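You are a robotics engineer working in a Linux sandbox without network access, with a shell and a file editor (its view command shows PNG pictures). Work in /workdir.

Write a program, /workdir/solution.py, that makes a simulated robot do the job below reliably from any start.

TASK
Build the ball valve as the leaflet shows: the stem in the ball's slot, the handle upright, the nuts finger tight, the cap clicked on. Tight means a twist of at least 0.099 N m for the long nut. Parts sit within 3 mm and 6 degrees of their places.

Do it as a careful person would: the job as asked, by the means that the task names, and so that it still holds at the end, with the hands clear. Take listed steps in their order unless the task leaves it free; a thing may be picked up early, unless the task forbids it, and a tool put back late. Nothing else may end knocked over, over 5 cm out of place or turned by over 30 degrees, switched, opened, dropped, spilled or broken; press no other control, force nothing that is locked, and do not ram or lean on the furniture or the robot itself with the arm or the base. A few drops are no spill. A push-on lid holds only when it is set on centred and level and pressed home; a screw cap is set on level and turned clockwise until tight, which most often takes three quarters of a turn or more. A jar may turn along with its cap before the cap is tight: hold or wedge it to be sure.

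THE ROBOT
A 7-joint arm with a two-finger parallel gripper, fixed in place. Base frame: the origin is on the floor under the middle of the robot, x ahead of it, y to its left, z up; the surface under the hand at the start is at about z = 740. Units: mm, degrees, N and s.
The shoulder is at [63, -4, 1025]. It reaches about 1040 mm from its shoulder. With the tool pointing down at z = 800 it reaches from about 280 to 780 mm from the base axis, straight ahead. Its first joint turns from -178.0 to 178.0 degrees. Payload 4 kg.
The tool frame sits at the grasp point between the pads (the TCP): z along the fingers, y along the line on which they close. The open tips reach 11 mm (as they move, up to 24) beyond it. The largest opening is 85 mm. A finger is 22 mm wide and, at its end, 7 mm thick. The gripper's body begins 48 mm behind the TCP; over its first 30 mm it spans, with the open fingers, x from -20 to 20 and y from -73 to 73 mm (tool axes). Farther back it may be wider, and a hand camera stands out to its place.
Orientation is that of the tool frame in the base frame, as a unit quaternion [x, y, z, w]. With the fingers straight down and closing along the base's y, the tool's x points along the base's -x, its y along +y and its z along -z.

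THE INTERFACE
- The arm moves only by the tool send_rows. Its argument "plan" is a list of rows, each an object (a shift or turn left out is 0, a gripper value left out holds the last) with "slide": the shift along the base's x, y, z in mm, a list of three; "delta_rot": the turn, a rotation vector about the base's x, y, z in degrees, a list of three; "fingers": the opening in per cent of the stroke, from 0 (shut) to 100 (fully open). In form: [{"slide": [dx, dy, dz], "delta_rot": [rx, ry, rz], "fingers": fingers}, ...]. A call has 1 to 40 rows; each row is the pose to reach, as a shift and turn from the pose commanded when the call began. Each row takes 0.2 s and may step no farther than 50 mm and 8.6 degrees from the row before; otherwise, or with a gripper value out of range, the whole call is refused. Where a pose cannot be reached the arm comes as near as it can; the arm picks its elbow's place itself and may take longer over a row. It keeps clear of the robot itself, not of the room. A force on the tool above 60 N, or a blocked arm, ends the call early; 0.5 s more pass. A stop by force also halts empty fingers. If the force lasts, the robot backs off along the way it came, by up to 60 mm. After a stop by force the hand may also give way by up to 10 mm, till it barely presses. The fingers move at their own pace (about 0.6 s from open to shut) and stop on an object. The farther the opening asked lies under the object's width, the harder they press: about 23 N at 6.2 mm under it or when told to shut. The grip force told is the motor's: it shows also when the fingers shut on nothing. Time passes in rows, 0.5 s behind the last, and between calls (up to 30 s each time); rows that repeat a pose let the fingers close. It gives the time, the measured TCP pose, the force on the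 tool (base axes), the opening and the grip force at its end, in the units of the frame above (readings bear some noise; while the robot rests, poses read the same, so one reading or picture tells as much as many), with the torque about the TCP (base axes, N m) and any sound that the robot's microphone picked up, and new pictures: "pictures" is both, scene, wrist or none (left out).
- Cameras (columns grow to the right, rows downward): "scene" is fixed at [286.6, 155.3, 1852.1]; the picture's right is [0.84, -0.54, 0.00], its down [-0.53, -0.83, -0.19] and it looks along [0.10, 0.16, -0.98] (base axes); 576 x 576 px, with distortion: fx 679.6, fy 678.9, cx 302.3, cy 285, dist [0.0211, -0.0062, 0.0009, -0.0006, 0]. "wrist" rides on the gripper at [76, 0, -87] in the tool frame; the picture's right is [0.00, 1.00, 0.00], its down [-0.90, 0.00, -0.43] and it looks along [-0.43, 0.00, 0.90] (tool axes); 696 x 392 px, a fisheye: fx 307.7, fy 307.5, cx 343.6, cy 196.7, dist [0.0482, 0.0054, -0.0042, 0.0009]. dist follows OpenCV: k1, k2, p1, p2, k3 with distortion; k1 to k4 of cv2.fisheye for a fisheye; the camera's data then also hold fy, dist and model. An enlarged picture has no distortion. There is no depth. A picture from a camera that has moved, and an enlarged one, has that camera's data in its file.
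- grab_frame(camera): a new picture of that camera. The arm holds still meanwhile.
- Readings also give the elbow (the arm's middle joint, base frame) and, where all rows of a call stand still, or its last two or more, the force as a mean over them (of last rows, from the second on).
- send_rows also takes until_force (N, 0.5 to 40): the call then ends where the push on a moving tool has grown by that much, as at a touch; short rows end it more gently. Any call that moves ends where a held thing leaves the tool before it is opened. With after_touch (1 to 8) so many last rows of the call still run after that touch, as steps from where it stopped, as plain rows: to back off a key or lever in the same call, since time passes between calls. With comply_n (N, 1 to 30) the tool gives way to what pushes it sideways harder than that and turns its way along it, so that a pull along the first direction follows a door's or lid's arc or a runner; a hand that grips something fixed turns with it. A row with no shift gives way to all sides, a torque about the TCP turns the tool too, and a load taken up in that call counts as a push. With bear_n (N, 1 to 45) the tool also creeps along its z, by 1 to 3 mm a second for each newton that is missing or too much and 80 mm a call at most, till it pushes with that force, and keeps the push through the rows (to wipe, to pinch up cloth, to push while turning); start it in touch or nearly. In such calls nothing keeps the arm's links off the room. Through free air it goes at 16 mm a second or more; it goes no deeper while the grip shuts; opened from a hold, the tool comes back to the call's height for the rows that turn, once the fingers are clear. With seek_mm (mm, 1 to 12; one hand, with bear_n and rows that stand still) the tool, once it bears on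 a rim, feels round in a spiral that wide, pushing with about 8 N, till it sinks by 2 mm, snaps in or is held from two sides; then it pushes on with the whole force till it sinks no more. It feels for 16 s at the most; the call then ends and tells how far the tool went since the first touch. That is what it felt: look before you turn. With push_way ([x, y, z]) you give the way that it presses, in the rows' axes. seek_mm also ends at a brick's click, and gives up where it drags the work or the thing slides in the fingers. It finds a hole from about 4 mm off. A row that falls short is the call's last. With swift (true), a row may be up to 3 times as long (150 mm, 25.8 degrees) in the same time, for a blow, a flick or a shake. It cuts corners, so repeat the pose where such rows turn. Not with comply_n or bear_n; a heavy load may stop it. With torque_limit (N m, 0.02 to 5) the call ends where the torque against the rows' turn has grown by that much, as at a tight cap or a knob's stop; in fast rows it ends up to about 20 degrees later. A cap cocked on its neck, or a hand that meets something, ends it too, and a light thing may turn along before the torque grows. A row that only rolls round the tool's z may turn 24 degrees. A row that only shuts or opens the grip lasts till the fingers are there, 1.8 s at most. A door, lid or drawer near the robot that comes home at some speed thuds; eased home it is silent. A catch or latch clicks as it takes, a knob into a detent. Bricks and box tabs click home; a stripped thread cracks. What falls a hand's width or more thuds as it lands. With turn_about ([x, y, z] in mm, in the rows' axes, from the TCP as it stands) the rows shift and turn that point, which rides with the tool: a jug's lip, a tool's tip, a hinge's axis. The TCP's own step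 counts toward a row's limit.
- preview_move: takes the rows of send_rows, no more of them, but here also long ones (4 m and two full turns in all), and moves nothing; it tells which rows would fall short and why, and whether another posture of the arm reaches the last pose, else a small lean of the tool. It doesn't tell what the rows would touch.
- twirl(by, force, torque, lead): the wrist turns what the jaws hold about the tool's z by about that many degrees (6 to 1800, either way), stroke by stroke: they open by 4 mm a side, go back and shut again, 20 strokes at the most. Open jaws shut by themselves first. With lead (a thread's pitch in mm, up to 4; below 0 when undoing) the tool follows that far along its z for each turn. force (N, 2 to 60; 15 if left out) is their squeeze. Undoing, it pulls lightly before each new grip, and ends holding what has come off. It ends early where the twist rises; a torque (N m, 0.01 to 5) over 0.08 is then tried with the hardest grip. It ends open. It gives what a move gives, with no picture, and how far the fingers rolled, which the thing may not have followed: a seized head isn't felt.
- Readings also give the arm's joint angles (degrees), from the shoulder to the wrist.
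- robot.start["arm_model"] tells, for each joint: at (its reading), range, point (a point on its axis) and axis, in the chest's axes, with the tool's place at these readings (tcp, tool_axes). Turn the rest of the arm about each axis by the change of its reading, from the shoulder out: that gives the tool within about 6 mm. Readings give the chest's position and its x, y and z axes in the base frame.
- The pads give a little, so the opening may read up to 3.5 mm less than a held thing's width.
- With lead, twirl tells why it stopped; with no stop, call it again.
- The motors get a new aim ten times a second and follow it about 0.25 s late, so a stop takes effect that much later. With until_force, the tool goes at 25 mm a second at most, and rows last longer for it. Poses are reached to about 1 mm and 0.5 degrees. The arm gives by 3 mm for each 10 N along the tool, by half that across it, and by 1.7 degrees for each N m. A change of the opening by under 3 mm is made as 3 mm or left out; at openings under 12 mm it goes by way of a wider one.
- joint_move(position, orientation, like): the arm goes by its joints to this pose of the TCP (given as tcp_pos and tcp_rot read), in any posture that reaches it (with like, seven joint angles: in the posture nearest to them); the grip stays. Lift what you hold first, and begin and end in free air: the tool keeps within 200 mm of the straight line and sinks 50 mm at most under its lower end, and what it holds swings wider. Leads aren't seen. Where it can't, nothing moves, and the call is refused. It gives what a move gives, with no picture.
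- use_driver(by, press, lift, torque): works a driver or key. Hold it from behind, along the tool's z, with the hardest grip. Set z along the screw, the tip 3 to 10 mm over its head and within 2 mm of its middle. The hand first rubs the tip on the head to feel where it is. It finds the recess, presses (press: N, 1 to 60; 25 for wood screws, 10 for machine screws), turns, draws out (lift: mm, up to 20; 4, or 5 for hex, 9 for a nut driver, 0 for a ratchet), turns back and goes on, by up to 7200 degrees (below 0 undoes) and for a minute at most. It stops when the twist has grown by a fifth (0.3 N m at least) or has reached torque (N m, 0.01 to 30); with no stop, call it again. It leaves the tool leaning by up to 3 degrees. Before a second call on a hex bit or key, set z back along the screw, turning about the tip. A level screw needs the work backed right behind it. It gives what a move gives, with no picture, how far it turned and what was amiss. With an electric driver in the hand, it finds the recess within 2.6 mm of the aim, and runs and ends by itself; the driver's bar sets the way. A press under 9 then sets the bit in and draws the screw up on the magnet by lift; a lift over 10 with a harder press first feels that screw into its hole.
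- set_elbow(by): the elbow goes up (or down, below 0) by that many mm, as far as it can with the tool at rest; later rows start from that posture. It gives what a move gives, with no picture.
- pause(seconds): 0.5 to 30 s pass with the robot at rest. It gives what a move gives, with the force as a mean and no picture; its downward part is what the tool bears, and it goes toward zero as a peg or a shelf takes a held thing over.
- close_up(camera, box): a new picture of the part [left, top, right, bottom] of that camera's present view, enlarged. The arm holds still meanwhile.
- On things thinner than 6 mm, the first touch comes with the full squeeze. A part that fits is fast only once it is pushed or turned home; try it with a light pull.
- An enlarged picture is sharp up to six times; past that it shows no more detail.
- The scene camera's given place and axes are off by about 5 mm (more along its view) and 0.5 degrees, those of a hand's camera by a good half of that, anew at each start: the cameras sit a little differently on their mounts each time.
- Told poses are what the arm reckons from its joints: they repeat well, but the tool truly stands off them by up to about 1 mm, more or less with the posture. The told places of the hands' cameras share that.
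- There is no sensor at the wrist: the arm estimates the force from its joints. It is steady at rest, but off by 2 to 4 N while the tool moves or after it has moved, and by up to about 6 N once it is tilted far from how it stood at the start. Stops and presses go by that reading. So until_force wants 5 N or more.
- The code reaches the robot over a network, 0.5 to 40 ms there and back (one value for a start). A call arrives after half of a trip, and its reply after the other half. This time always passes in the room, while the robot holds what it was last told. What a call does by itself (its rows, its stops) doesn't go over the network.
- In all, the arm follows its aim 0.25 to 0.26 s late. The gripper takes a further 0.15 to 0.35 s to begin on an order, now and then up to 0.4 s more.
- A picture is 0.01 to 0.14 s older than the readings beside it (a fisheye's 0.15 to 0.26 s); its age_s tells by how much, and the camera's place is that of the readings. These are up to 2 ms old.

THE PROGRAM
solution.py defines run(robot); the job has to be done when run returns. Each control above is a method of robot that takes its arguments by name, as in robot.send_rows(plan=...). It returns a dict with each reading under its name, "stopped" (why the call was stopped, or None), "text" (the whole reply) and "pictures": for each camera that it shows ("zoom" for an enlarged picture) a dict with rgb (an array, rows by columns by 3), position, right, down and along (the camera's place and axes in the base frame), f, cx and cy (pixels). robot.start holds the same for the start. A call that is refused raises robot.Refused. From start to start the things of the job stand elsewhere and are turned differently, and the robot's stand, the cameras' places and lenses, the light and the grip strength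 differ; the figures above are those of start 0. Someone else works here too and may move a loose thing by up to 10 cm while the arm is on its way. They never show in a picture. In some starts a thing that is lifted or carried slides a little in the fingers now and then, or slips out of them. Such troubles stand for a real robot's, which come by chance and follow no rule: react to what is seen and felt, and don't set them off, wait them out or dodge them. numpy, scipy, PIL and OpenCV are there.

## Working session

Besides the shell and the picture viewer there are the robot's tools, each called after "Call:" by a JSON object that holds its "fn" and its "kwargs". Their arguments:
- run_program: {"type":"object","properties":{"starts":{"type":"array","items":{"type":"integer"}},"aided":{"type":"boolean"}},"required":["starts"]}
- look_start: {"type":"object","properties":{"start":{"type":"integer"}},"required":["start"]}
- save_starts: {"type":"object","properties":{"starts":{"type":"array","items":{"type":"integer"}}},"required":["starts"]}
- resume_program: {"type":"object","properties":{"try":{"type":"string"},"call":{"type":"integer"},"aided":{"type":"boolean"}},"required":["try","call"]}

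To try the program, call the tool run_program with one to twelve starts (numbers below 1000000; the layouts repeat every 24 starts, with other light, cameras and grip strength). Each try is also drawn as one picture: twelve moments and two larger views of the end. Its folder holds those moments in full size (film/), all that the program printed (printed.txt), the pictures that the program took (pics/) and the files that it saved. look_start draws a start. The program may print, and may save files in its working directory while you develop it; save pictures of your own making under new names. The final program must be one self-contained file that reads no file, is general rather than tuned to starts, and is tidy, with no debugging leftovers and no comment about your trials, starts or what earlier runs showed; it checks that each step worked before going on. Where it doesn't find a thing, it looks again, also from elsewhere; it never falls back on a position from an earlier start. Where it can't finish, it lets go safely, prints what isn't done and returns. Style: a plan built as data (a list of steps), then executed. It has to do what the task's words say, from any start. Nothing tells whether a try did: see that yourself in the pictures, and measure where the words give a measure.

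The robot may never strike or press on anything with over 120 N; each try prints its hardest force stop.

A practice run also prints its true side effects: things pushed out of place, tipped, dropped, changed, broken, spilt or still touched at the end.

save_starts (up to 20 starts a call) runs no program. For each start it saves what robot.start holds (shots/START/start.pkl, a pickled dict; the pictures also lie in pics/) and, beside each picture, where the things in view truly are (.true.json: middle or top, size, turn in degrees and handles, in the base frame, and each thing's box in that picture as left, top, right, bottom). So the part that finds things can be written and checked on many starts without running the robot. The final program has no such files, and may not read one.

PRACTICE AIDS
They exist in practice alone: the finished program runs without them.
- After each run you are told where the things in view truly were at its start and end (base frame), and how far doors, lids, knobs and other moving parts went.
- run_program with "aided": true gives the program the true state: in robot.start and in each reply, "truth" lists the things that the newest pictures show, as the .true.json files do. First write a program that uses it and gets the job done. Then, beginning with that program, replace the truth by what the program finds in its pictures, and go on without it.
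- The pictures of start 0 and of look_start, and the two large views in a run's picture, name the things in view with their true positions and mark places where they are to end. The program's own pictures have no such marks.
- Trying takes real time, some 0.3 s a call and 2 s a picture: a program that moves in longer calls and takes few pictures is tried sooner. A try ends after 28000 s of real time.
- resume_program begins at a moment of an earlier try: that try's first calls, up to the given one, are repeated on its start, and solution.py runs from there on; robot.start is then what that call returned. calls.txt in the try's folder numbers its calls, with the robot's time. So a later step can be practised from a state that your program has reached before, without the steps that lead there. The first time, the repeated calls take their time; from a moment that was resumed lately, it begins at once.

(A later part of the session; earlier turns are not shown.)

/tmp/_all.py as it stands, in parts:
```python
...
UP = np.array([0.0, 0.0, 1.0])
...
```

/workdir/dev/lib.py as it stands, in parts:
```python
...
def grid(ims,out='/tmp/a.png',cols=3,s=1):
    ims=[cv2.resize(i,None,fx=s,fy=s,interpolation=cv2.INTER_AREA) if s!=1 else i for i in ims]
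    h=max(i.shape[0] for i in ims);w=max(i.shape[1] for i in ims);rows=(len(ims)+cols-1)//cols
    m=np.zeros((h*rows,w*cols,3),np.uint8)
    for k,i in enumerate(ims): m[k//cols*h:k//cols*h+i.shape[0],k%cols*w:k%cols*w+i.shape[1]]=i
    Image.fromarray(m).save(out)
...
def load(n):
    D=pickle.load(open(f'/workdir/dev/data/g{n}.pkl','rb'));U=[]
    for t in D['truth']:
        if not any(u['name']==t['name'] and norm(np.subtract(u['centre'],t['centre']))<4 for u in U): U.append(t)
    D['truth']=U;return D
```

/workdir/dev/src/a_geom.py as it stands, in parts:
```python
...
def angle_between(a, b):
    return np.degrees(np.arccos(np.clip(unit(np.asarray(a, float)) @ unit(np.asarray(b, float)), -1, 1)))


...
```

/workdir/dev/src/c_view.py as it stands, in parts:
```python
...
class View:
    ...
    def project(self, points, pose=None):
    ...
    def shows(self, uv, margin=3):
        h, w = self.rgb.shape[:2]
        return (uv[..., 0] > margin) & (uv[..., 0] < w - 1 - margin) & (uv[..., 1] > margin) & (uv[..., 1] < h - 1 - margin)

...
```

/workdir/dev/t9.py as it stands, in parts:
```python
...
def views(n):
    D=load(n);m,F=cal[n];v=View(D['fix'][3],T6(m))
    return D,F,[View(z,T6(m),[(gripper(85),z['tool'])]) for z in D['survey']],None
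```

```bash
cd /workdir/dev/src; cat d_arm.py e_world.py
```

```text
# ---------------------------------------------------------------- the arm

STROKE = 85.0
UP = np.array([0.0, 0.0, 1.0])


def hand(yaw, tilt=0.0, position=(0, 0, 0)):
    """The tool pointing down, its camera looking along `yaw`, its fingers leaning that way by `tilt`."""
    return shift(*position) @ turn(z=yaw) @ turn(y=180 - tilt)


def lean(T):
    """The rotation vector that tips the tool from straight down to where it points."""
    return unit(np.cross(-UP, T[:3, 2])) * angle_between(-UP, T[:3, 2])


def hand_yaw(T):
    return heading((turn(*-lean(T)) @ T)[:3, 1]) - 90


def fingertip(opening):
    """How far the fingertips reach beyond the TCP."""
    return np.sqrt(57.5 ** 2 - (opening / 2 - 5.6) ** 2) - 33.0


def pinching(point, yaw, tilt, sink, width):
    """The tool pose whose pads close on the point, with their lowest corner `sink` under it."""
    T, slope = hand(yaw, tilt), np.radians(abs(tilt))
    inward = np.clip(0.6 * sink / max(np.tan(slope), 1e-6), 4, 11)
    under = point - UP * (sink - inward * np.sin(slope))
    return placed(T, under - apply(T, [np.sign(tilt) * (11 - inward), 0, fingertip(width)]))


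@lru_cache(None)
def gripper(opening):
    """The hand's shape in the tool frame."""
    t, h = fingertip(opening), opening / 2
    finger = [(11, h, h + 7.5, t - 38, t), (8, h, h + 12, t - 38, t - 14), (14, h + 1, h + 30, t - 56, t - 35)]
    return Model([*[box(-x, x, *sorted((side * a, side * b)), z0, z1) for x, a, b, z0, z1 in finger for side in (-1, 1)],
                  box(-20, 20, -h - 14, h + 14, -98, t - 39), box(-14, 14, -0.45 * h - 56, 0.45 * h + 56, -102, t - 62),
                  box(-44, 44, -44, 44, -260, -97), box(-62, -36, -16, 16, -120, -76), box(40, 85, -46, 46, -160, -118),
                  slab(outline(4, 16), -32, 0, at=shift(76, 0, -87) @ turn(y=-25.5))], 4.0)


class Arm:
    """Moves the tool and takes the hand camera's pictures. `aim` is the pose last commanded."""

    def __init__(self, robot):
        self.robot = robot
        self.state = robot.start
        self.aim = self.pose
        self.mount = np.eye(4)
        self.wide = robot.start['pictures']['wrist']
        self.camera = inv(self.pose) @ View(self.wide).told
        model = robot.start['arm_model']
        joints = robot.start['chest position'] + np.array([*model['point'], model['tcp']]) @ np.array(robot.start['chest axes'])
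        self.shoulder = np.r_[joints[0, :2], joints[1, 2]]
        self.upper, self.fore, self.hand = norm(np.diff(joints[1::2], axis=0))

    @property
    def pose(self):
        T = shift(*self.state['tcp_pos'])
        T[:3, :3] = Rotation.from_quat(self.state['tcp_rot']).as_matrix()
        return T

    @property
    def opening(self):
        return self.state['opening']

    @property
    def force(self):
        return np.array(self.state['wrist_force'])

    @property
    def shape(self):
        return gripper(int(np.clip(round(self.opening), 0, STROKE))), self.pose

    def wrist(self, T):
        """The wrist's middle, from the shoulder."""
        return T[:3, 3] - self.hand * T[:3, 2] - self.shoulder

    def elbow(self, T):
        """The highest place of the elbow, from the shoulder."""
        wrist = self.wrist(T)
        way, along = unit(wrist), (self.upper ** 2 - self.fore ** 2 + wrist @ wrist) / (2 * norm(wrist))
        return way * along + unit(UP - way * way[2]) * np.sqrt(max(self.upper ** 2 - along ** 2, 0))

    def within(self, T):
        """The pose, moved toward the robot or away from it as far as its reach demands."""
        wrist = self.wrist(T)
        out = np.clip(norm(wrist[:2]), 215, np.sqrt((self.upper + self.fore - 14) ** 2 - wrist[2] ** 2))
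        return shift(*unit(wrist[:2]) * out - wrist[:2]) @ T

    def reaches(self, T):
        return norm((self.within(T) - T)[:3, 3]) < 0.01 and angle_between(self.wrist(T) - self.elbow(T), T[:3, 2]) < 108

    def roll(self, T):
        """About the last joint's angle that this pose takes."""
        return wrap(180 + hand_yaw(T) - heading(self.wrist(T)))

    def swing(self, T):
        """The turn of the hand that leads to T without winding the last joint past its end."""
        now, joint = self.aim, self.state['joint angles'][6]
        wound = joint + wrap(self.roll(now) - joint)
        goal = min(self.roll(T) + np.array([-360, 0, 360]), key=lambda a: abs(a - wound) + 16 * max(abs(a) - 175, 0))
        return goal - wound + wrap(heading(self.wrist(T)) - heading(self.wrist(now)))

    def effort(self, T):
        """How awkward the pose is for the arm; about 1 is worth avoiding."""
        sideways = abs(T[:3, 2] @ unit(np.cross(UP, self.wrist(T))))
        return max(abs(self.roll(T)) - 140, 0) / 40 + abs(self.swing(T)) / 300 + 1.5 * sideways

    @staticmethod
    def between(A, B, step=42.0, swing=None):
        """Poses from A to B, a row apart."""
        yaw, tipped, tipping, way = hand_yaw(A), lean(A), lean(B) - lean(A), B[:3, 3] - A[:3, 3]
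        swing = wrap(hand_yaw(B) - yaw) if swing is None else swing + wrap(hand_yaw(B) - yaw - swing)
        n = int(max(1, np.ceil(norm(way) / step), np.ceil((abs(swing) + norm(tipping)) / 8)))
        return [placed(turn(*tipped + tipping * s) @ hand(yaw + swing * s), A[:3, 3] + way * s) for s in np.arange(1, n + 1) / n]

    def follow(self, poses, opening=None, **options):
        """Go through these poses. Returns why the arm stopped short, or None."""
        fingers = {} if opening is None else {'fingers': float(np.clip(opening / STROKE * 100, 0, 100))}
        while poses:
            turned = np.cumsum([norm(rotvec(b @ inv(a))) for a, b in zip([self.aim] + poses, poses)])
            n = min(40, int((turned < 170).sum()))
            plan = [{'slide': (T - self.aim)[:3, 3].tolist(), 'delta_rot': rotvec(T @ inv(self.aim)).tolist(), **fingers} for T in poses[:n]]
            self.state = self.robot.send_rows(plan=plan, **options)
            if self.state['stopped'] or 'out of reach' in self.state['text']:
                self.aim = self.pose
                return self.state['stopped'] or 'out of reach'
            self.aim, poses = poses[n - 1], poses[n:]
        return None

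    def go(self, T, opening=None, step=42.0, **options):
        return self.follow(self.between(self.aim, T, step), opening, **options)

    def move(self, way, opening=None, step=42.0, **options):
        return self.go(shift(*way) @ self.aim, opening, step, **options)

    def grip(self, opening):
        self.follow([self.aim], opening)

    def push(self, way, force):
        """From a touch, push along `way` with this force and ease off. Returns the pose while pushing and what was heard."""
        start, heard = self.aim, ''
        for _ in range(6):
            missing = force + self.force @ way
            if missing < 3 or self.move(way * min(missing / 2.6, 7), step=2):
                break
            heard += self.state['text']
        deepest = self.pose
        self.go(start)
        return deepest, heard

    def rest_elbow(self):
        """In free air: bring the elbow back up, and the aim back to where the tool is."""
        low = self.shoulder[2] + self.elbow(self.pose)[2] - self.state['elbow'][2]
        if low > 15 and abs(self.roll(self.pose)) < 160:
            self.state = self.robot.set_elbow(by=float(low + 10))
        if norm((self.aim - self.pose)[:3, 3]) > 1.2 or norm(rotvec(self.aim @ inv(self.pose))) > 0.6:
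            self.aim = self.pose

    def look(self, point, half):
        """An enlarged picture of what lies within `half` mm of the point."""
        lens, pose = View(self.wide), self.pose @ self.camera
        u, v = lens.project(point, pose @ self.mount)
        height, width = lens.rgb.shape[:2]
        size = np.clip(half / norm(point - pose[:3, 3]) * self.wide['f'], width / 12, height / 2 - 1)
        u, v = np.clip(u, size, width - size), np.clip(v, size, height - size)
        reply = self.robot.close_up(camera='wrist', box=[float(c) for c in (u - size, v - size, u + size, v + size)])
        return View(reply['pictures']['zoom'], self.mount, [self.shape])

    def viewing(self, point, distance, yaw, tilt):
        """The tool pose that has the point on the camera's axis."""
        T = hand(yaw, tilt)
        return placed(T, point - apply(T @ self.camera, [0, 0, distance]))


# ---------------------------------------------------------------- what lies where

WORKTOP = (-560, 560, -252, 360)     # the part of the table, in the fixture's frame, where parts are sought and put
LEVELS = (0.0, 6.0, 9.6, 14.0)       # the table, a tray's floor, the fixture's plate, a tray's ribs


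class Thing:
    def __init__(self, kind, pose):
        self.kind, self.pose = kind, pose

    @property
    def place(self):
        return self.pose[:3, 3]

    @property
    def shape(self):
        return self.kind.model, self.pose


class Bench:
    """What is known of the table: the fixture with what is built on it, the furniture and the loose parts."""

    def __init__(self, fixture):
        self.fixture, self.leaflet = fixture, fixture @ shift(0, 130)
        self.loose, self.built = [], []

    def screens(self, but=None):
        """The shapes that may hide a part, each with its pose."""
        return [(FIXTURE, self.fixture), (LEAFLET, self.leaflet), *[thing.shape for thing in self.built + self.loose if thing is not but]]

    def clear(self, model, T, margin, but=None):
        """Whether a shape keeps this far from the sides of everything, and does not sink into any top."""
        if apply(inv(self.fixture) @ T, model.points)[:, 2].min() < -0.4:
            return False
        shapes, T = self.screens(but) + [(tray, self.fixture) for tray in TRAYS], shift(z=margin + 0.5) @ T
        return not any(touching(model, T, other, pose, margin) for other, pose in shapes)

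    def ground(self, point):
        """The point on the table, a tray's floor or the fixture's plate under this one."""
        x, y, _ = apply(inv(self.fixture), point)
        floors = [(FIXTURE, 9.6)] + [(tray, 6.0) for tray in TRAYS]
        return apply(self.fixture, [x, y, max([0] + [z for model, z in floors if model.contains(np.array([[x, y, 3.0]]))[0]])])

    def vacant(self, kind, T, but=None):
        """Whether a part could be there for all that is known."""
        x, y, _ = apply(inv(self.fixture), T[:3, 3])
        points = apply(T, kind.model.core[:300])
        return (WORKTOP[0] < x < WORKTOP[1] and WORKTOP[2] < y < WORKTOP[3] and max(abs(x), abs(y)) > 20
                and all(model.contains(apply(inv(pose), points)).mean() < 0.06 for model, pose in self.screens(but)))

    def spot(self, kind, areas, rests, count=1, but=None):
        """The best matches for a kind, as (merit, pose); each area is a view, a middle and a half width."""
        found = [(score, T, view, middle) for view, middle, half in areas for score, T in search(kind, view, middle, half, rests)]
        tried = []
        for _, T, view, middle in sorted(found, key=lambda f: -f[0]):
            sight = view.eye - T[:3, 3]
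            T = shift(*sight * (self.ground(T[:3, 3])[2] - middle[2]) / sight[2]) @ T
            screens = self.screens(but)
            fresh = sum(norm(T[:3, 3] - U[:3, 3]) < 10 for _, U in tried) < 2 * len(rests)
            if fresh and self.vacant(kind, T, but) and view.coat(kind, T, screens)[0] > 0.4:
                T, agree = fit(kind.model, T, [view], (3, 3, 2, 1, 1, 8), (4, 2.5, 1.5, 0.9), screens)
                tried.append((merit(kind, T, [view], agree, screens), T))
                if len(tried) >= 2 * count * len(rests) + 2 * len(areas):
                    break
        best = []
        for score, T in sorted(tried, key=lambda f: -f[0]):
            if all(norm(T[:3, 3] - U[:3, 3]) > 10 for _, U in best):
                best.append((score, T))
        return best

    def measure(self, thing, views):
        """Fit a loose part to views from above and from the side: flat or leaning, either way round. Returns the merit."""
        kind, T, screens = thing.kind, thing.pose, self.screens(thing)
        sight = views[0].eye - thing.place
        starts = [shift(*sight * rise / sight[2]) @ T for rise in (0, 4, 8)]
        if kind.model.radius < 15:
            starts += [placed(turn(*tip) @ T, starts[1][:3, 3]) for tip in ((24, 0), (-24, 0), (0, 24), (0, -24))]
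        if not kind.two_way:
            starts += [T @ turn(y=180)]
        tried = [fit(kind.model, U, views, (3, 3, 3, 8, 8, 8), (3, 1.6, 0.9, 0.5), screens) for U in starts]
        T, agree = max(tried, key=lambda f: f[1])
        thing.pose = T
        for rest in kind.rests:
            axis = min((T[:3, :3] @ S[:3, :3] @ rest[2, :3] for S in kind.twins), key=lambda a: -a[2])
            height = apply(inv(self.fixture), T[:3, 3])[2] - rest[2, 3]
            level = min(LEVELS, key=lambda z: abs(z - height))
            if angle_between(axis, UP) < 5:
                U = placed(turn(*unit(np.cross(axis, UP)) * angle_between(axis, UP)) @ T, T[:3, 3])
                U = shift(z=level - height) @ U if abs(level - height) < 1.3 else U
                thing.pose, agree = fit(kind.model, U, views, (1, 1, 0.01, 0.01, 0.01, 3), (0.9, 0.5), screens)
        return merit(kind, thing.pose, views, agree, screens)

    def free_spots(self, near, shoulder):
        """Places on the bare table for a part to be put on, the handiest first."""
        grid = apply(self.fixture, [(x, y, 0) for x in range(-425, 426, 25) for y in range(-200, 126, 25)])
        shapes = self.screens() + [(tray, self.fixture) for tray in TRAYS]
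        clutter = np.concatenate([apply(pose, model.points[::7]) for model, pose in shapes])
        room = cKDTree(clutter[:, :2]).query(grid[:, :2])[0]
        out = norm((grid - shoulder)[:, :2])
        cost = np.maximum(70 - room, 0) / 10 + np.maximum(abs(out - 500) - 90, 0) / 30 + (norm(grid - near) + norm(grid - self.fixture[:3, 3])) / 300
        return [grid[k] for k in np.argsort(cost) if room[k] > 25 and abs(self.ground(grid[k])[2] - grid[k, 2]) < 1]
```

```bash
cd /workdir/dev; cat lib.py t9.py t11.py; echo ------; cat x.py; echo -----; cat e14.py; cat ../m.sh; cat ../mont.py
```

```text
import glob,pickle,os
_src=''.join(open(f).read() for f in sorted(glob.glob('/workdir/dev/src/*.py')))
exec(compile(_src,'/tmp/_all.py','exec'));open('/tmp/_all.py','w').write(_src)
np.set_printoptions(precision=2,suppress=True,linewidth=200)
from PIL import Image
def draw(view,items,screens=(),up=1):
    im=np.clip(view.rgb,0,255).astype(np.uint8).copy()
    if up!=1: im=cv2.resize(im,None,fx=up,fy=up,interpolation=cv2.INTER_CUBIC)
    for m,T in items:
        P,uv,n,w=view.trace(m,T,screens)
        for (u,v),ww in zip((uv+.5)*up-.5,w): cv2.circle(im,(int(u*16),int(v*16)),14,(255,0,0) if ww>.55 else (255,0,255),-1,cv2.LINE_AA,4)
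    return im
def grid(ims,out='/tmp/a.png',cols=3,s=1):
    ims=[cv2.resize(i,None,fx=s,fy=s,interpolation=cv2.INTER_AREA) if s!=1 else i for i in ims]
    h=max(i.shape[0] for i in ims);w=max(i.shape[1] for i in ims);rows=(len(ims)+cols-1)//cols
    m=np.zeros((h*rows,w*cols,3),np.uint8)
    for k,i in enumerate(ims): m[k//cols*h:k//cols*h+i.shape[0],k%cols*w:k%cols*w+i.shape[1]]=i
    Image.fromarray(m).save(out)
def T6(x): return shift(*x[:3])@turn(*x[3:])
def load(n):
    D=pickle.load(open(f'/workdir/dev/data/g{n}.pkl','rb'));U=[]
    for t in D['truth']:
        if not any(u['name']==t['name'] and norm(np.subtract(u['centre'],t['centre']))<4 for u in U): U.append(t)
    D['truth']=U;return D
from lib import *
import sys,time
cal=pickle.load(open('data/cal.pkl','rb'))
NM={'body seal':'seal','ball seat':'seat','slotted ball':'ball','centre body':'body','upper valve end':'end','valve stem':'stem','gland ring':'ring','wing handle':'handle','stud washer':'washer','long nut':'nut'}
CNT=dict(seal=2,seat=2,washer=4,nut=4)
def views(n):
    D=load(n);m,F=cal[n];v=View(D['fix'][3],T6(m))
    return D,F,[View(z,T6(m),[(gripper(85),z['tool'])]) for z in D['survey']],None
from t9 import *
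from multiprocessing import Pool
cv2.setNumThreads(1)
def one(n):
    D,F,vs,cast=views(n);t=time.time();B=Bench(F);B.leaflet=find_leaflet(vs,F);line=f'{n} '
    for name,k in KINDS.items():
        c=CNT.get(name,1);r=B.spot(k,[(v,np.r_[v.eye[:2],743],175) for v in vs],k.usual,c);line+=f' {name}'
        for i,(s,T) in enumerate(r[:c+1]):
            tr=[norm(T[:2,3]-x['centre'][:2]) for x in D['truth'] if NM[x['name']]==name]
            line+=(' ' if i<c else '|')+f'{s*100:.0f}'+('' if name in('nut','cap') or (tr and min(tr)<7)==(i<c) or (i>=c and not tr) else '?')
            if name in('cap','ball'): line+=str(apply(inv(F),T[:3,3])[:2].round().astype(int)).replace(' ',',')
            if name=='seat': line+='ud'[int(T[2,2]<0)]
            if i<c: B.loose.append(Thing(k,T))
    print(line,round(time.time()-t),flush=True);return n,(B.leaflet,[(t.kind.name,t.pose) for t in B.loose])
if __name__=='__main__':
    ns=list(map(int,sys.argv[1:])) or range(24)
    old=pickle.load(open('data/sv.pkl','rb')) if os.path.exists('data/sv.pkl') else {}
    old.update(dict(Pool(2).map(one,ns,1)));pickle.dump(old,open('data/sv.pkl','wb'))
------


import pickle,os
np.set_printoptions(precision=2,suppress=True,linewidth=200)
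def T6(x): return shift(*x[:3])@turn(*x[3:])
class X:
    def __init__(s,robot,n):
        s.robot=robot;fresh='arm_model' in robot.start and robot.start['t']<0.1
        st=pickle.load(open(f'/workdir/shots/{n}/start.pkl','rb'));now=robot.start;robot.start=st
        s.a=a=Arm(robot);robot.start=now;a.state=now;a.aim=a.pose
        m,s.F=pickle.load(open(f'/workdir/dev/m{n}.pkl','rb'));a.mount=T6(m);s.yaw=heading(s.F[:3,1]);s.k=0;s.iF=inv(s.F)
    def H(s,x,y,z,yaw=0,tilt=0): return s.F@hand(90+yaw,tilt,(x,y,z))
    def rel(s,T): T=s.iF@T;return np.r_[T[:3,3],rotvec(T)]
    def say(s,t='',st=None): a=s.a;print(t,'| tcp',apply(s.iF,a.pose[:3,3]),'lag',(a.pose[:3,3]-a.aim[:3,3])@s.F[:3,:3],'F',a.force@s.F[:3,:3],'op',a.opening,a.state['grip_force'],(st or '')[:60],a.state.get('sound',''))
    def snap(s,name,model,T,spread,half=45,reaches=(3,1.6,.9,.5),screens=(),axes=None):
        v=s.a.look(T[:3,3],half);T,ag=fit(model,T,[v],spread,reaches,screens,s.F if axes is None else axes)
        im=np.clip(v.rgb,0,255).astype(np.uint8).copy()
        for (u,w) in v.trace(model,T,screens)[1][::2]: cv2.circle(im,(int(u),int(w)),1,(255,0,0),-1)
        cv2.putText(im,name,(5,25),0,.9,(255,255,0),2);cv2.imwrite(f's{s.k:02d}.png',im[...,::-1]);s.k+=1
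        print(name,s.rel(T),round(ag,2));return T
    def truth(s,name):
        for t in s.a.robot.grab_frame(camera='wrist')['truth']:
            if name in t['name']: print('  true',t['name'],apply(s.iF,t['centre']),t['size'],wrap(t['yaw']-s.yaw+90),t['tilt'])
_follow=Arm.follow
def _f(self,poses,opening=None,**o):
    r=_follow(self,poses,opening,**o)
    if r and not o: print('   STOP',tail(self.state))
    return r
Arm.follow=_f
def at(T,G,goal):
    "tool pose with T's orientation that has the held part's middle at goal"
    return placed(T,goal-T[:3,:3]@G[:3,3])
def _hand(s): return (gripper(round(s.a.opening)),s.a.pose)
X.hand=_hand
def _both(s,name,model,G,spread,built=(),half=60):
    a=s.a;v=a.look(apply(a.pose,G[:3,3]+[0,0,8]),half)
    P,ag=fit(model,a.pose@G,[v],spread,(3,1.6,.9,.5),[s.hand()],a.pose)
    F2,ag2=fit(FIXTURE,s.F,[v],(1.5,1.5,.7,.1,.1,.3),(2,1,.5),[s.hand(),(model,P),*[(m,s.F@T) for m,T in built]],s.F)
    im=np.clip(v.rgb,0,255).astype(np.uint8).copy()
    for m,T,sc in ((model,P,[s.hand()]),(FIXTURE,F2,[s.hand(),(model,P),*[(m,s.F@T) for m,T in built]])):
        for (u,w) in v.trace(m,T,sc)[1][::2]: cv2.circle(im,(int(u),int(w)),1,(255,0,0),-1)
    cv2.putText(im,name,(5,25),0,.9,(255,255,0),2);cv2.imwrite(f's{s.k:02d}.png',im[...,::-1]);s.k+=1
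    G2=inv(a.pose)@P;print(name,'held moved',(G2-G)[:3,3],rotvec(G2@inv(G)),round(ag,2),'fixture',s.rel(F2),round(ag2,2));return G2,F2
X.both=_both
def _seed(s,name,k=0):
    st=pickle.load(open(f'/workdir/dev/truth.pkl','rb'))
X.calls=0
def tail(st):
    known=('t:','tcp_','wrist_f','torque:','opening','grip_f','joint','elbow','chest')
    return ' / '.join(l for l in st['text'].split('\n') if not l.startswith(known))[:400]
-----


import pickle,os,time
def run(robot):
    np.set_printoptions(precision=2,suppress=True)
    t0=time.time()
    a=Arm(robot);D={'start':robot.start};tr={}
    n=int(os.getcwd().split('start')[-1])%24
    S=pickle.load(open('/workdir/dev/stations.pkl','rb'))[n];yaw=heading(S[:3,0]);D['S']=S;D['truth']=list(robot.start['truth'])
    def shot(name,X,y,tilt,dist,half):
        X=apply(S,X);T=a.viewing(X,dist,yaw+90+y,tilt)
        while norm(apply(T,[0,0,-309.5])-[60,0,1025])>715:
            T=shift(*(-5*unit(np.r_[T[:2,3]-[60,0],0])))@T
        s=a.travel(T,930)
        if s: print(name,s)
        z=dict(a.look(X,half).data);z['tool']=a.pose;D.setdefault(name,[]).append(z)
    for y,tilt in ((0,0),(90,0),(180,0),(180,-25)): shot('fix',[0,0,50],y,tilt,240,85)
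    for x,y in ((0,-110),(-280,-110),(-280,110),(0,110),(280,110),(280,-110)):
        shot('survey',[x,y,0],180,-25.5,420,195)
        r=robot.grab_frame(camera='wrist');D.setdefault('wide',[]).append(dict(r['pictures']['wrist']));D['truth']+=r['truth']
    D['scene']=dict(robot.grab_frame(camera='scene')['pictures']['scene'])
    pickle.dump(D,open('geo.pkl','wb'));print(t0,time.time())
#!/bin/bash
# montage of the newest run's s*.png: m.sh [cols] [scale] [glob]
d=$(ls -d /workdir/runs/* | tail -1); python3 /workdir/mont.py /tmp/a.png ${1:-4} ${2:-0.5} $d/${3:-s??.png}
import sys
from PIL import Image, ImageDraw
def mont(files,out,cols=3,scale=1.0):
    ims=[Image.open(f).convert('RGB') for f in files]
    ims=[i.resize((int(i.width*scale),int(i.height*scale)),Image.LANCZOS) if scale!=1 else i for i in ims]
    w=max(i.width for i in ims);h=max(i.height for i in ims)
    rows=(len(ims)+cols-1)//cols
    m=Image.new('RGB',(w*cols,h*rows))
    for k,i in enumerate(ims):
        m.paste(i,((k%cols)*w,(k//cols)*h)); ImageDraw.Draw(m).text(((k%cols)*w+3,(k//cols)*h+3),files[k].split('/')[-1],fill=(255,0,255))
    m.save(out)
if __name__=='__main__':
    mont(sys.argv[4:],sys.argv[1],int(sys.argv[2]),float(sys.argv[3]))
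```

```bash
cd /workdir/dev; for f in e8.py e10.py e12.py e13.py; do echo "=== $f"; cat $f; done; ls ../runs | head -60; ls ../runs/020*S* 2>/dev/null | head; ls ../start0/pics
```

```text
=== e8.py
def run(robot):
    x=X(robot,13);a=x.a;F=x.F@shift(.5,-.1)
    a.go(x.H(.5,0,50+fingertip(51),180),51)
    st=a.move([0,0,-10],step=1,until_force=5);x.say('touch',st);print(fingertip(51))
    for i in range(8):
        a.move([0,0,-2]);x.say('press');print(a.state['text'].split('chest axes')[1].split('\n')[1:])
    a.move([0,0,30]);x.snap('left',SEAL,F@shift(0,0,41),(.5,.5,2,3,3,.01),screens=[(FIXTURE,F)]);x.truth('seal')
=== e10.py
def run(robot):
    x=X(robot,13);a=x.a;F=x.F;B=F@shift(0,0,63)
    a.travel(x.H(0,-92,57+fingertip(0),0),900,0);x.say('front')
    st=a.move(F[:3,1]*12,step=1,until_force=5);x.say('touch',st)
    for i in range(8): a.move(F[:3,1]*2);x.say('push')
    a.move(F[:3,1]*-25);x.truth('stem')
    # end
    P=shift(490,373,754.7)@turn(z=-1);c=x.rel(P);y=wrap(c[5],90)+180
    a.travel(x.H(c[0],c[1],85,y),900,52);P=x.snap('end',END,P,(4,4,.3,.1,.1,5),55,screens=[x.hand()]);c=x.rel(P);y=wrap(c[5],90)+180
    a.go(x.H(c[0],c[1],17+fingertip(38),y));a.grip(0);x.say('grip');G=inv(a.pose)@P
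    goal=min([F@shift(z=125)@turn(z=k) for k in (0,90,180,270)],key=lambda g:abs(wrap(hand_yaw(g@inv(G))-x.yaw-180)))
    a.travel(goal@inv(G),900);G,F2=x.both('end',END,G,(2,2,2,3,3,3),[(BODY,shift(z=63))],80)
    a.go(F2@inv(F)@goal@inv(G));st=a.move([0,0,-35],step=2,until_force=10);x.say('touch',st);print((inv(F2)@a.pose@G)[:3,3])
    for i in range(3): a.move([0,0,-2]);x.say('push')
    a.grip(50);a.move([0,0,30]);x.truth('end');a.grip(36);st=a.move([0,0,-30],step=2,until_force=5);x.say('touch',st);print(fingertip(36))
    for i in range(8): a.move([0,0,-2]);x.say('push')
    a.move([0,0,50]);x.snap('left',END,F@shift(0,0,96),(1,1,3,1,1,1),55,screens=[(FIXTURE,F),x.hand()]);x.truth('')
=== e12.py
def run(robot):
    x=X(robot,13);a=x.a;F=x.F;B=F@shift(0,0,63);built=[(BODY,shift(z=63)),(END,shift(z=96.3))]
    print(robot.start['text']);a.move([0,0,40])
    P=F@shift(-156.5,-30.8,12)@turn(z=141);c=x.rel(P)
    a.travel(x.H(c[0],c[1],75,180),880,24);P=x.snap('nut',NUT,P,(4,4,.3,.1,.1,8),22,screens=[x.hand()]);c=x.rel(P)
    y=wrap(c[5]+90-180,60)+180+30;print(y)
    a.go(x.H(c[0],c[1],12+fingertip(13),y));a.grip(0);x.say('grip');G=inv(a.pose)@P;a.move([0,0,30]);x.snap('held',NUT,a.pose@G,(1,1,1,1,1,8),22,screens=[x.hand()])
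    H=x.H(0,0,0,180);a.travel(at(H,G,apply(F,[29,29,130])),900)
    G2,F2=x.both('nut',NUT,G,(1,1,1,1,1,3),built,55)
    a.go(at(H,G,apply(F2,[29,29,125])));st=a.move([0,0,-12],step=1,until_force=5);x.say('touch',st);print((inv(F2)@a.pose@G)[:3,3]);x.snap('on',NUT,a.pose@G,(1,1,1,1,1,8),25,screens=[x.hand()])
    for i in range(5):
        a.state=robot.twirl(by=1080,force=15,torque=.15,lead=1.25);a.aim=a.pose;x.say('twirl');print(a.state['t'],tail(a.state),[k for k in a.state]if i==0 else '');x.truth('nut')
        x.snap('on',NUT,F2@shift(29,29,115),(.1,.1,3,1,1,8),25,screens=[x.hand()])
        if a.state['stopped']: break
=== e13.py
def run(robot):
    x=X(robot,13);a=x.a;F=x.F;B=F@shift(0,0,62.7);built=[(BODY,shift(z=63)),(END,shift(z=96.3))];Y=F[:3,1]
    a.move([0,0,40]);x.truth('end')
    a.travel(x.H(0,-75,120,0),900,60);B=x.snap('body',BODY,B,(1,1,1,.3,.3,1),60,screens=[(END,F@shift(z=96.5)),x.hand()])
    S=x.snap('stem',STEM,B@shift(0,-44.5)@FRONTWARD,(1,2,1,2,5,2),25,screens=[(BODY,B),x.hand()]);B=placed(F,B[:3,3])
    # ring
    P=F@shift(208.4,-100,17)@FRONTWARD;c=x.rel(P)
    a.travel(x.H(c[0],c[1]-8,70,0),900,34);P=x.snap('ring',RING,P,(4,4,.3,.1,.1,5),20,screens=[x.hand()])
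    y=heading(-P[:3,2])-x.yaw;q=apply(x.iF@P,[0,0,7.5])
    a.go(x.H(q[0],q[1],12+fingertip(22),y));x.say('down');a.grip(0);x.say('grip');G=inv(a.pose)@P
    goal=shift(0,-51.1,0)@FRONTWARD
    a.travel(B@shift(0,-32)@goal@inv(G),900);x.say('front');G2,F2=x.both('ring',RING,G,(2,2,2,3,3,3),built,45)
    st=a.move(Y*36,step=1.5,until_force=8);x.say('in',st);print((inv(B)@a.pose@G)[:3,3])
    for i in range(3): a.move(Y*2);x.say('push')
    a.move(Y*-6);a.grip(32);a.move([0,0,40]);x.snap('left',RING,B@goal,(.3,2,.3,1,1,1),25,screens=[(BODY,B),x.hand()]);x.truth('ring')
    # handle
    P=F@shift(260.4,-100,40.7)@FRONTWARD;c=x.rel(P)
    a.travel(x.H(c[0],c[1]-8,135,0),900,32);P=x.snap('handle',HANDLE,P,(4,4,.3,2,2,5),42,screens=[x.hand()])
    y=heading(-P[:3,2])-x.yaw;q=apply(x.iF@P,[0,0,3])
    a.go(x.H(q[0],q[1],34+fingertip(18),y));x.say('down');a.grip(0);x.say('grip');G=inv(a.pose)@P
    goal=shift(0,-60.4,0)@FRONTWARD
    a.travel(B@shift(0,-22)@goal@inv(G),910);x.say('front');G2,F2=x.both('handle',HANDLE,G,(2,2,2,3,3,3),built,55)
    st=a.move(Y*26,step=1.5,until_force=8);x.say('in',st);print((inv(B)@a.pose@G)[:3,3])
    for i in range(3): a.move(Y*2);x.say('push')
    a.move(Y*-6);a.grip(30);a.move([0,0,50]);x.snap('left',HANDLE,B@goal,(.3,2,.3,2,4,2),45,screens=[(BODY,B),x.hand()]);x.truth('handle')
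    # cap
    P=shift(406,-257,754)@turn(z=-100)@FRONTWARD;c=x.rel(P)
    a.travel(x.H(c[0],c[1]-8,70,0),900,30);P=x.snap('cap',CAP,P,(4,4,.3,.1,.1,5),20,screens=[x.hand()])
    y=heading(-P[:3,2])-x.yaw;q=apply(x.iF@P,[0,0,5])
    a.go(x.H(q[0],q[1],8+fingertip(18),y));x.say('down');a.grip(0);x.say('grip');G=inv(a.pose)@P
    goal=shift(0,-72,0)@FRONTWARD
    a.travel(B@shift(0,-14)@goal@inv(G),900);x.say('front');G2,F2=x.both('cap',CAP,G,(2,2,2,3,3,3),built,35)
    st=a.move(Y*18,step=1.5,until_force=8);x.say('in',st);print((inv(B)@a.pose@G)[:3,3])
    for i in range(4): a.move(Y*2);x.say('push');print(tail(a.state))
    a.move(Y*-8);a.grip(28);a.move(Y*-25);x.snap('left',CAP,B@goal,(.3,2,.3,1,5,1),25,screens=[x.hand()]);x.truth('cap')
    a.go(x.H(0,-99,56+fingertip(0),0),0);st=a.move(Y*12,step=1,until_force=5);x.say('touch',st)
    for i in range(7): a.move(Y*3);x.say('push');print(tail(a.state))
    a.move(Y*-35);x.truth('')
003_start4
004_start4
005_start4
006_start13
007_start13
008_start0
008_start14
009_start0
009_start14
010_start14
011_start13
012_start13
013_start13
014_start13
015_start13
016_start13
017_start13
018_start13
019_start24
019_start25
019_start26
019_start27
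019_start28
019_start29
019_start30
019_start31
019_start32
019_start33
019_start34
019_start35
020_start36
020_start37
020_start38
020_start39
020_start40
020_start41
020_start42
020_start43
020_start44
020_start45
020_start46
020_start47
000_scene.json
000_scene.png
000_wrist.json
000_wrist.png
```

```bash
cd /workdir/dev; cat > t12.py <<'E'
from t9 import *
ims=[]
for n in (0,1,4,13,14,7):
    D,F,vs,_=views(n)
    for t in D['truth']:
        if t['name']=='ball seat':
            c=np.array(t['centre']);print(n,t)
            best=[v for v in vs if v.shows(v.project(c[None]),60)[0]]
            best.sort(key=lambda v:-angle_between(v.eye-c,UP))
            v=best[0];u,w=v.project(c).astype(int)
            ims.append(cv2.resize(np.clip(v.rgb[w-55:w+55,u-55:u+55],0,255).astype(np.uint8),None,fx=2.5,fy=2.5,interpolation=cv2.INTER_CUBIC))
grid(ims,cols=4)
E
python3 t12.py; cat /tmp/t11.txt | wc -l
```

```text
0 {'name': 'ball seat', 'centre': [316.0, 405.0, 746.0], 'size': [41.0, 41.0, 11.0], 'yaw': 109.0, 'tilt': 0, 'foot_top_z': [740.0, 751.0]}
0 {'name': 'ball seat', 'centre': [294.0, 495.0, 745.0], 'size': [41.0, 41.0, 11.0], 'yaw': -65.0, 'tilt': 180, 'foot_top_z': [740.0, 751.0]}
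1 {'name': 'ball seat', 'centre': [473.0, 496.0, 746.0], 'size': [41.0, 41.0, 11.0], 'yaw': -6.0, 'tilt': 0, 'foot_top_z': [740.0, 751.0]}
1 {'name': 'ball seat', 'centre': [290.0, 462.0, 745.0], 'size': [41.0, 41.0, 11.0], 'yaw': -38.0, 'tilt': 180, 'foot_top_z': [740.0, 751.0]}
4 {'name': 'ball seat', 'centre': [221.0, 300.0, 746.0], 'size': [41.0, 41.0, 11.0], 'yaw': -59.0, 'tilt': 0, 'foot_top_z': [740.0, 751.0]}
4 {'name': 'ball seat', 'centre': [193.0, 568.0, 745.0], 'size': [41.0, 41.0, 11.0], 'yaw': -73.0, 'tilt': 180, 'foot_top_z': [740.0, 751.0]}
13 {'name': 'ball seat', 'centre': [349.0, -65.0, 746.0], 'size': [41.0, 41.0, 11.0], 'yaw': -109.0, 'tilt': 0, 'foot_top_z': [740.0, 751.0]}
13 {'name': 'ball seat', 'centre': [443.0, 277.0, 745.0], 'size': [41.0, 41.0, 11.0], 'yaw': -85.0, 'tilt': 180, 'foot_top_z': [740.0, 751.0]}
14 {'name': 'ball seat', 'centre': [355.0, 409.0, 746.0], 'size': [41.0, 41.0, 11.0], 'yaw': -126.0, 'tilt': 0, 'foot_top_z': [740.0, 751.0]}
14 {'name': 'ball seat', 'centre': [255.0, 617.0, 745.0], 'size': [41.0, 41.0, 11.0], 'yaw': -78.0, 'tilt': 180, 'foot_top_z': [740.0, 751.0]}
7 {'name': 'ball seat', 'centre': [266.0, 338.0, 746.0], 'size': [41.0, 41.0, 11.0], 'yaw': 101.0, 'tilt': 0, 'foot_top_z': [740.0, 751.0]}
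7 {'name': 'ball seat', 'centre': [225.0, 409.0, 745.0], 'size': [41.0, 41.0, 11.0], 'yaw': -46.0, 'tilt': 180, 'foot_top_z': [740.0, 751.0]}
8
```

View /tmp/a.png

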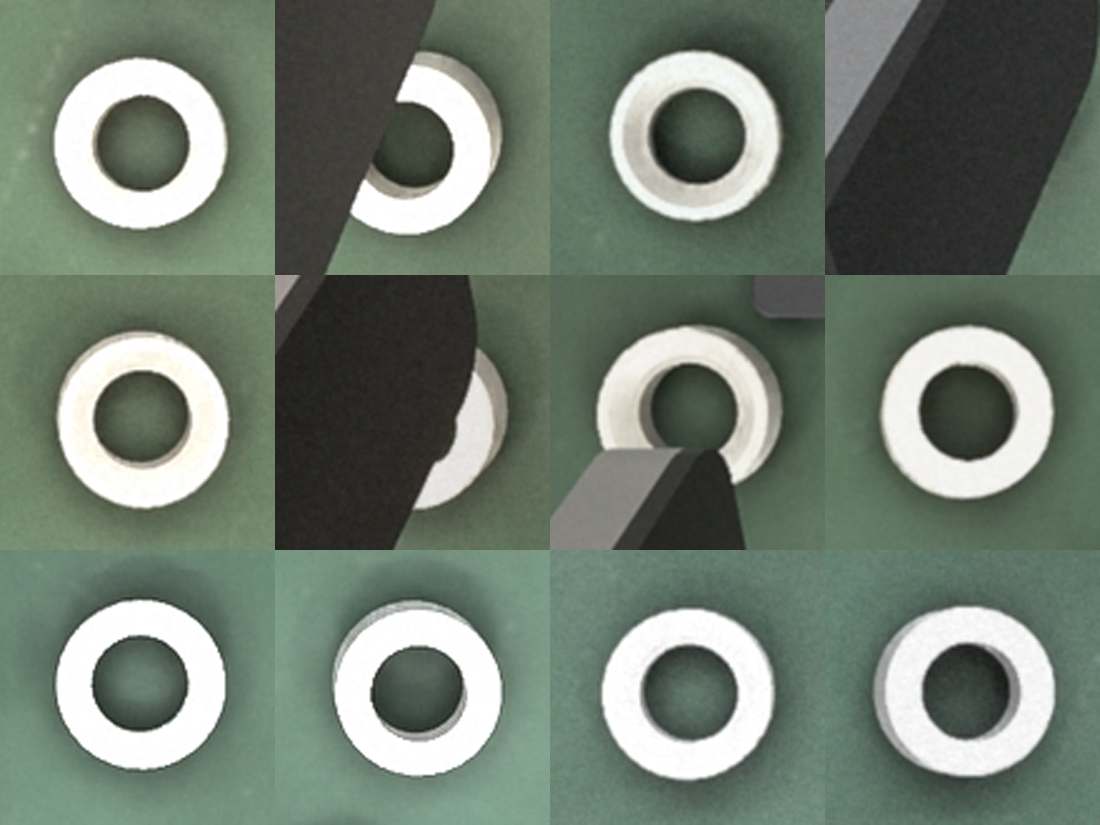

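View /workdir/start0/pics/000_scene.png

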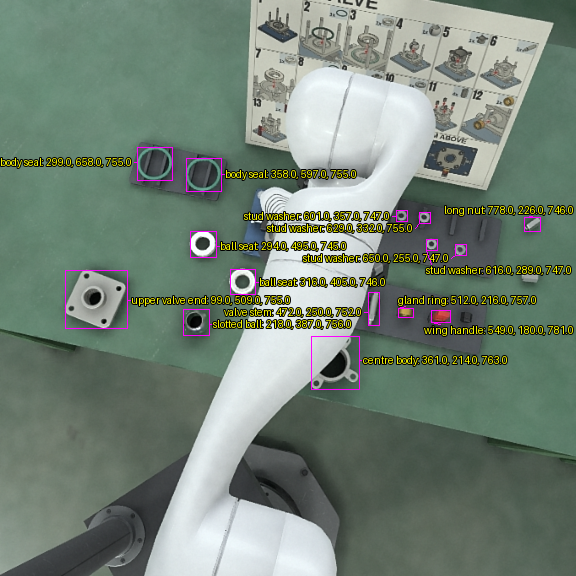

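```bash
cd /workdir/dev
cat > t13.py <<'E'
from t9 import *
ims=[]
for n in (4,13):
    D=pickle.load(open(f'geo{n}.pkl','rb'));print(D.keys())
    for k in D:
        if 'ball' in k and 'seat' not in k:
            for z in D[k]: ims.append(cv2.resize(z['rgb'],(300,300),interpolation=cv2.INTER_AREA))
sv=pickle.load(open('data/sv.pkl','rb'))
grid(ims,cols=5)
E
python3 t13.py; ps aux | grep t11 | head -3; cat /tmp/t11.txt | tail -n +7
```

```text
dict_keys(['fix', 'seatup', 'ball', 'end', 'seatdn', 'seal', 'body', 'wash', 'nut', 'stem', 'ring', 'handle', 'cap'])
dict_keys(['grip', 'fing', 'fix', 'spig', 'stud', 'body', 'end', 'ball', 'seat', 'handle', 'stem', 'ring', 'seal'])
7  body 62|10 end 66|8 seat 81d 79d|24u seal 96 91|2 ball 45[-142,,-13]|6[-258,,,50] stem 44|26 handle 61|1 ring 80|2 washer 86 85 85 80|26 nut 73 68 60 54|36 cap 56[302,-90]|26[-144,,-14] 35
6  body 60|10 end 67|8 seat 77d 73d|23u seal 96 82|2 ball 38[-128,,-69]|9[141,-46] stem 39|30 handle 1?|1 ring 2?|1 washer 86 85 84 43|28 nut 70 32 30 22|21 cap 23[-431,,,24]|21[-152,-195] 35
8  body 62|13 end 64|10 seat 88d 79d|20u seal 95 89|2 ball 36[-135,-160]|7[-183,,,63] stem 46|30 handle 69|2 ring 81|2 washer 88 87 85 84|32 nut 76 64 64 64|35 cap 42[296,-85]|23[-237,,,60] 35
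9  body 65|12 end 73|9 seat 86d 73d|20u seal 95 89|7 ball 24[-310,-207]|14[-96,,67] stem 52|23 handle 72|2 ring 80|2 washer 90 89 88 85|32 nut 71 70 68 56|31 cap 57[,305,-104]|26[-237,,,57] 37
10  body 62|11 end 66|8 seat 79d 76d|21u seal 96 89|5 ball 25[,-64,-165]|7[,137,-127] stem 50|25 handle 68|1 ring 83|2 washer 88 87 86 83|31 nut 74 71 68 52|35 cap 51[,297,-109]|31[-273,,,57] 35
11  body 62|10 end 70|6 seat 81d 75d|20d seal 95 89|11 ball 42[-372,-191]|7[,139,-126] stem 53|27 handle 75|2 ring 78|2 washer 88 87 83 81|30 nut 78 73 72 66|35 cap 55[,309,-102]|22[-278,,,84] 36
12  body 62|11 end 71|9 seat 89d 81d|21u seal 95 89|7 ball 46[-217,,252]|7[-181,,,56] stem 52|31 handle 63|1 ring 81|2 washer 90 90 87 84|29 nut 69 65 62 62|31 cap 54[306,-82]|27[-217,,252] 35
13  body 50|12 end 69|6 seat 79d 77d|22u seal 95 89|8 ball 37[,-33,-125]|5[-166,,,63] stem 44|29 handle 66|2 ring 72|2 washer 85 84 83 81|34 nut 70 65 62 60|35 cap 52[,307,-108]|17[-155,,,54] 36
```

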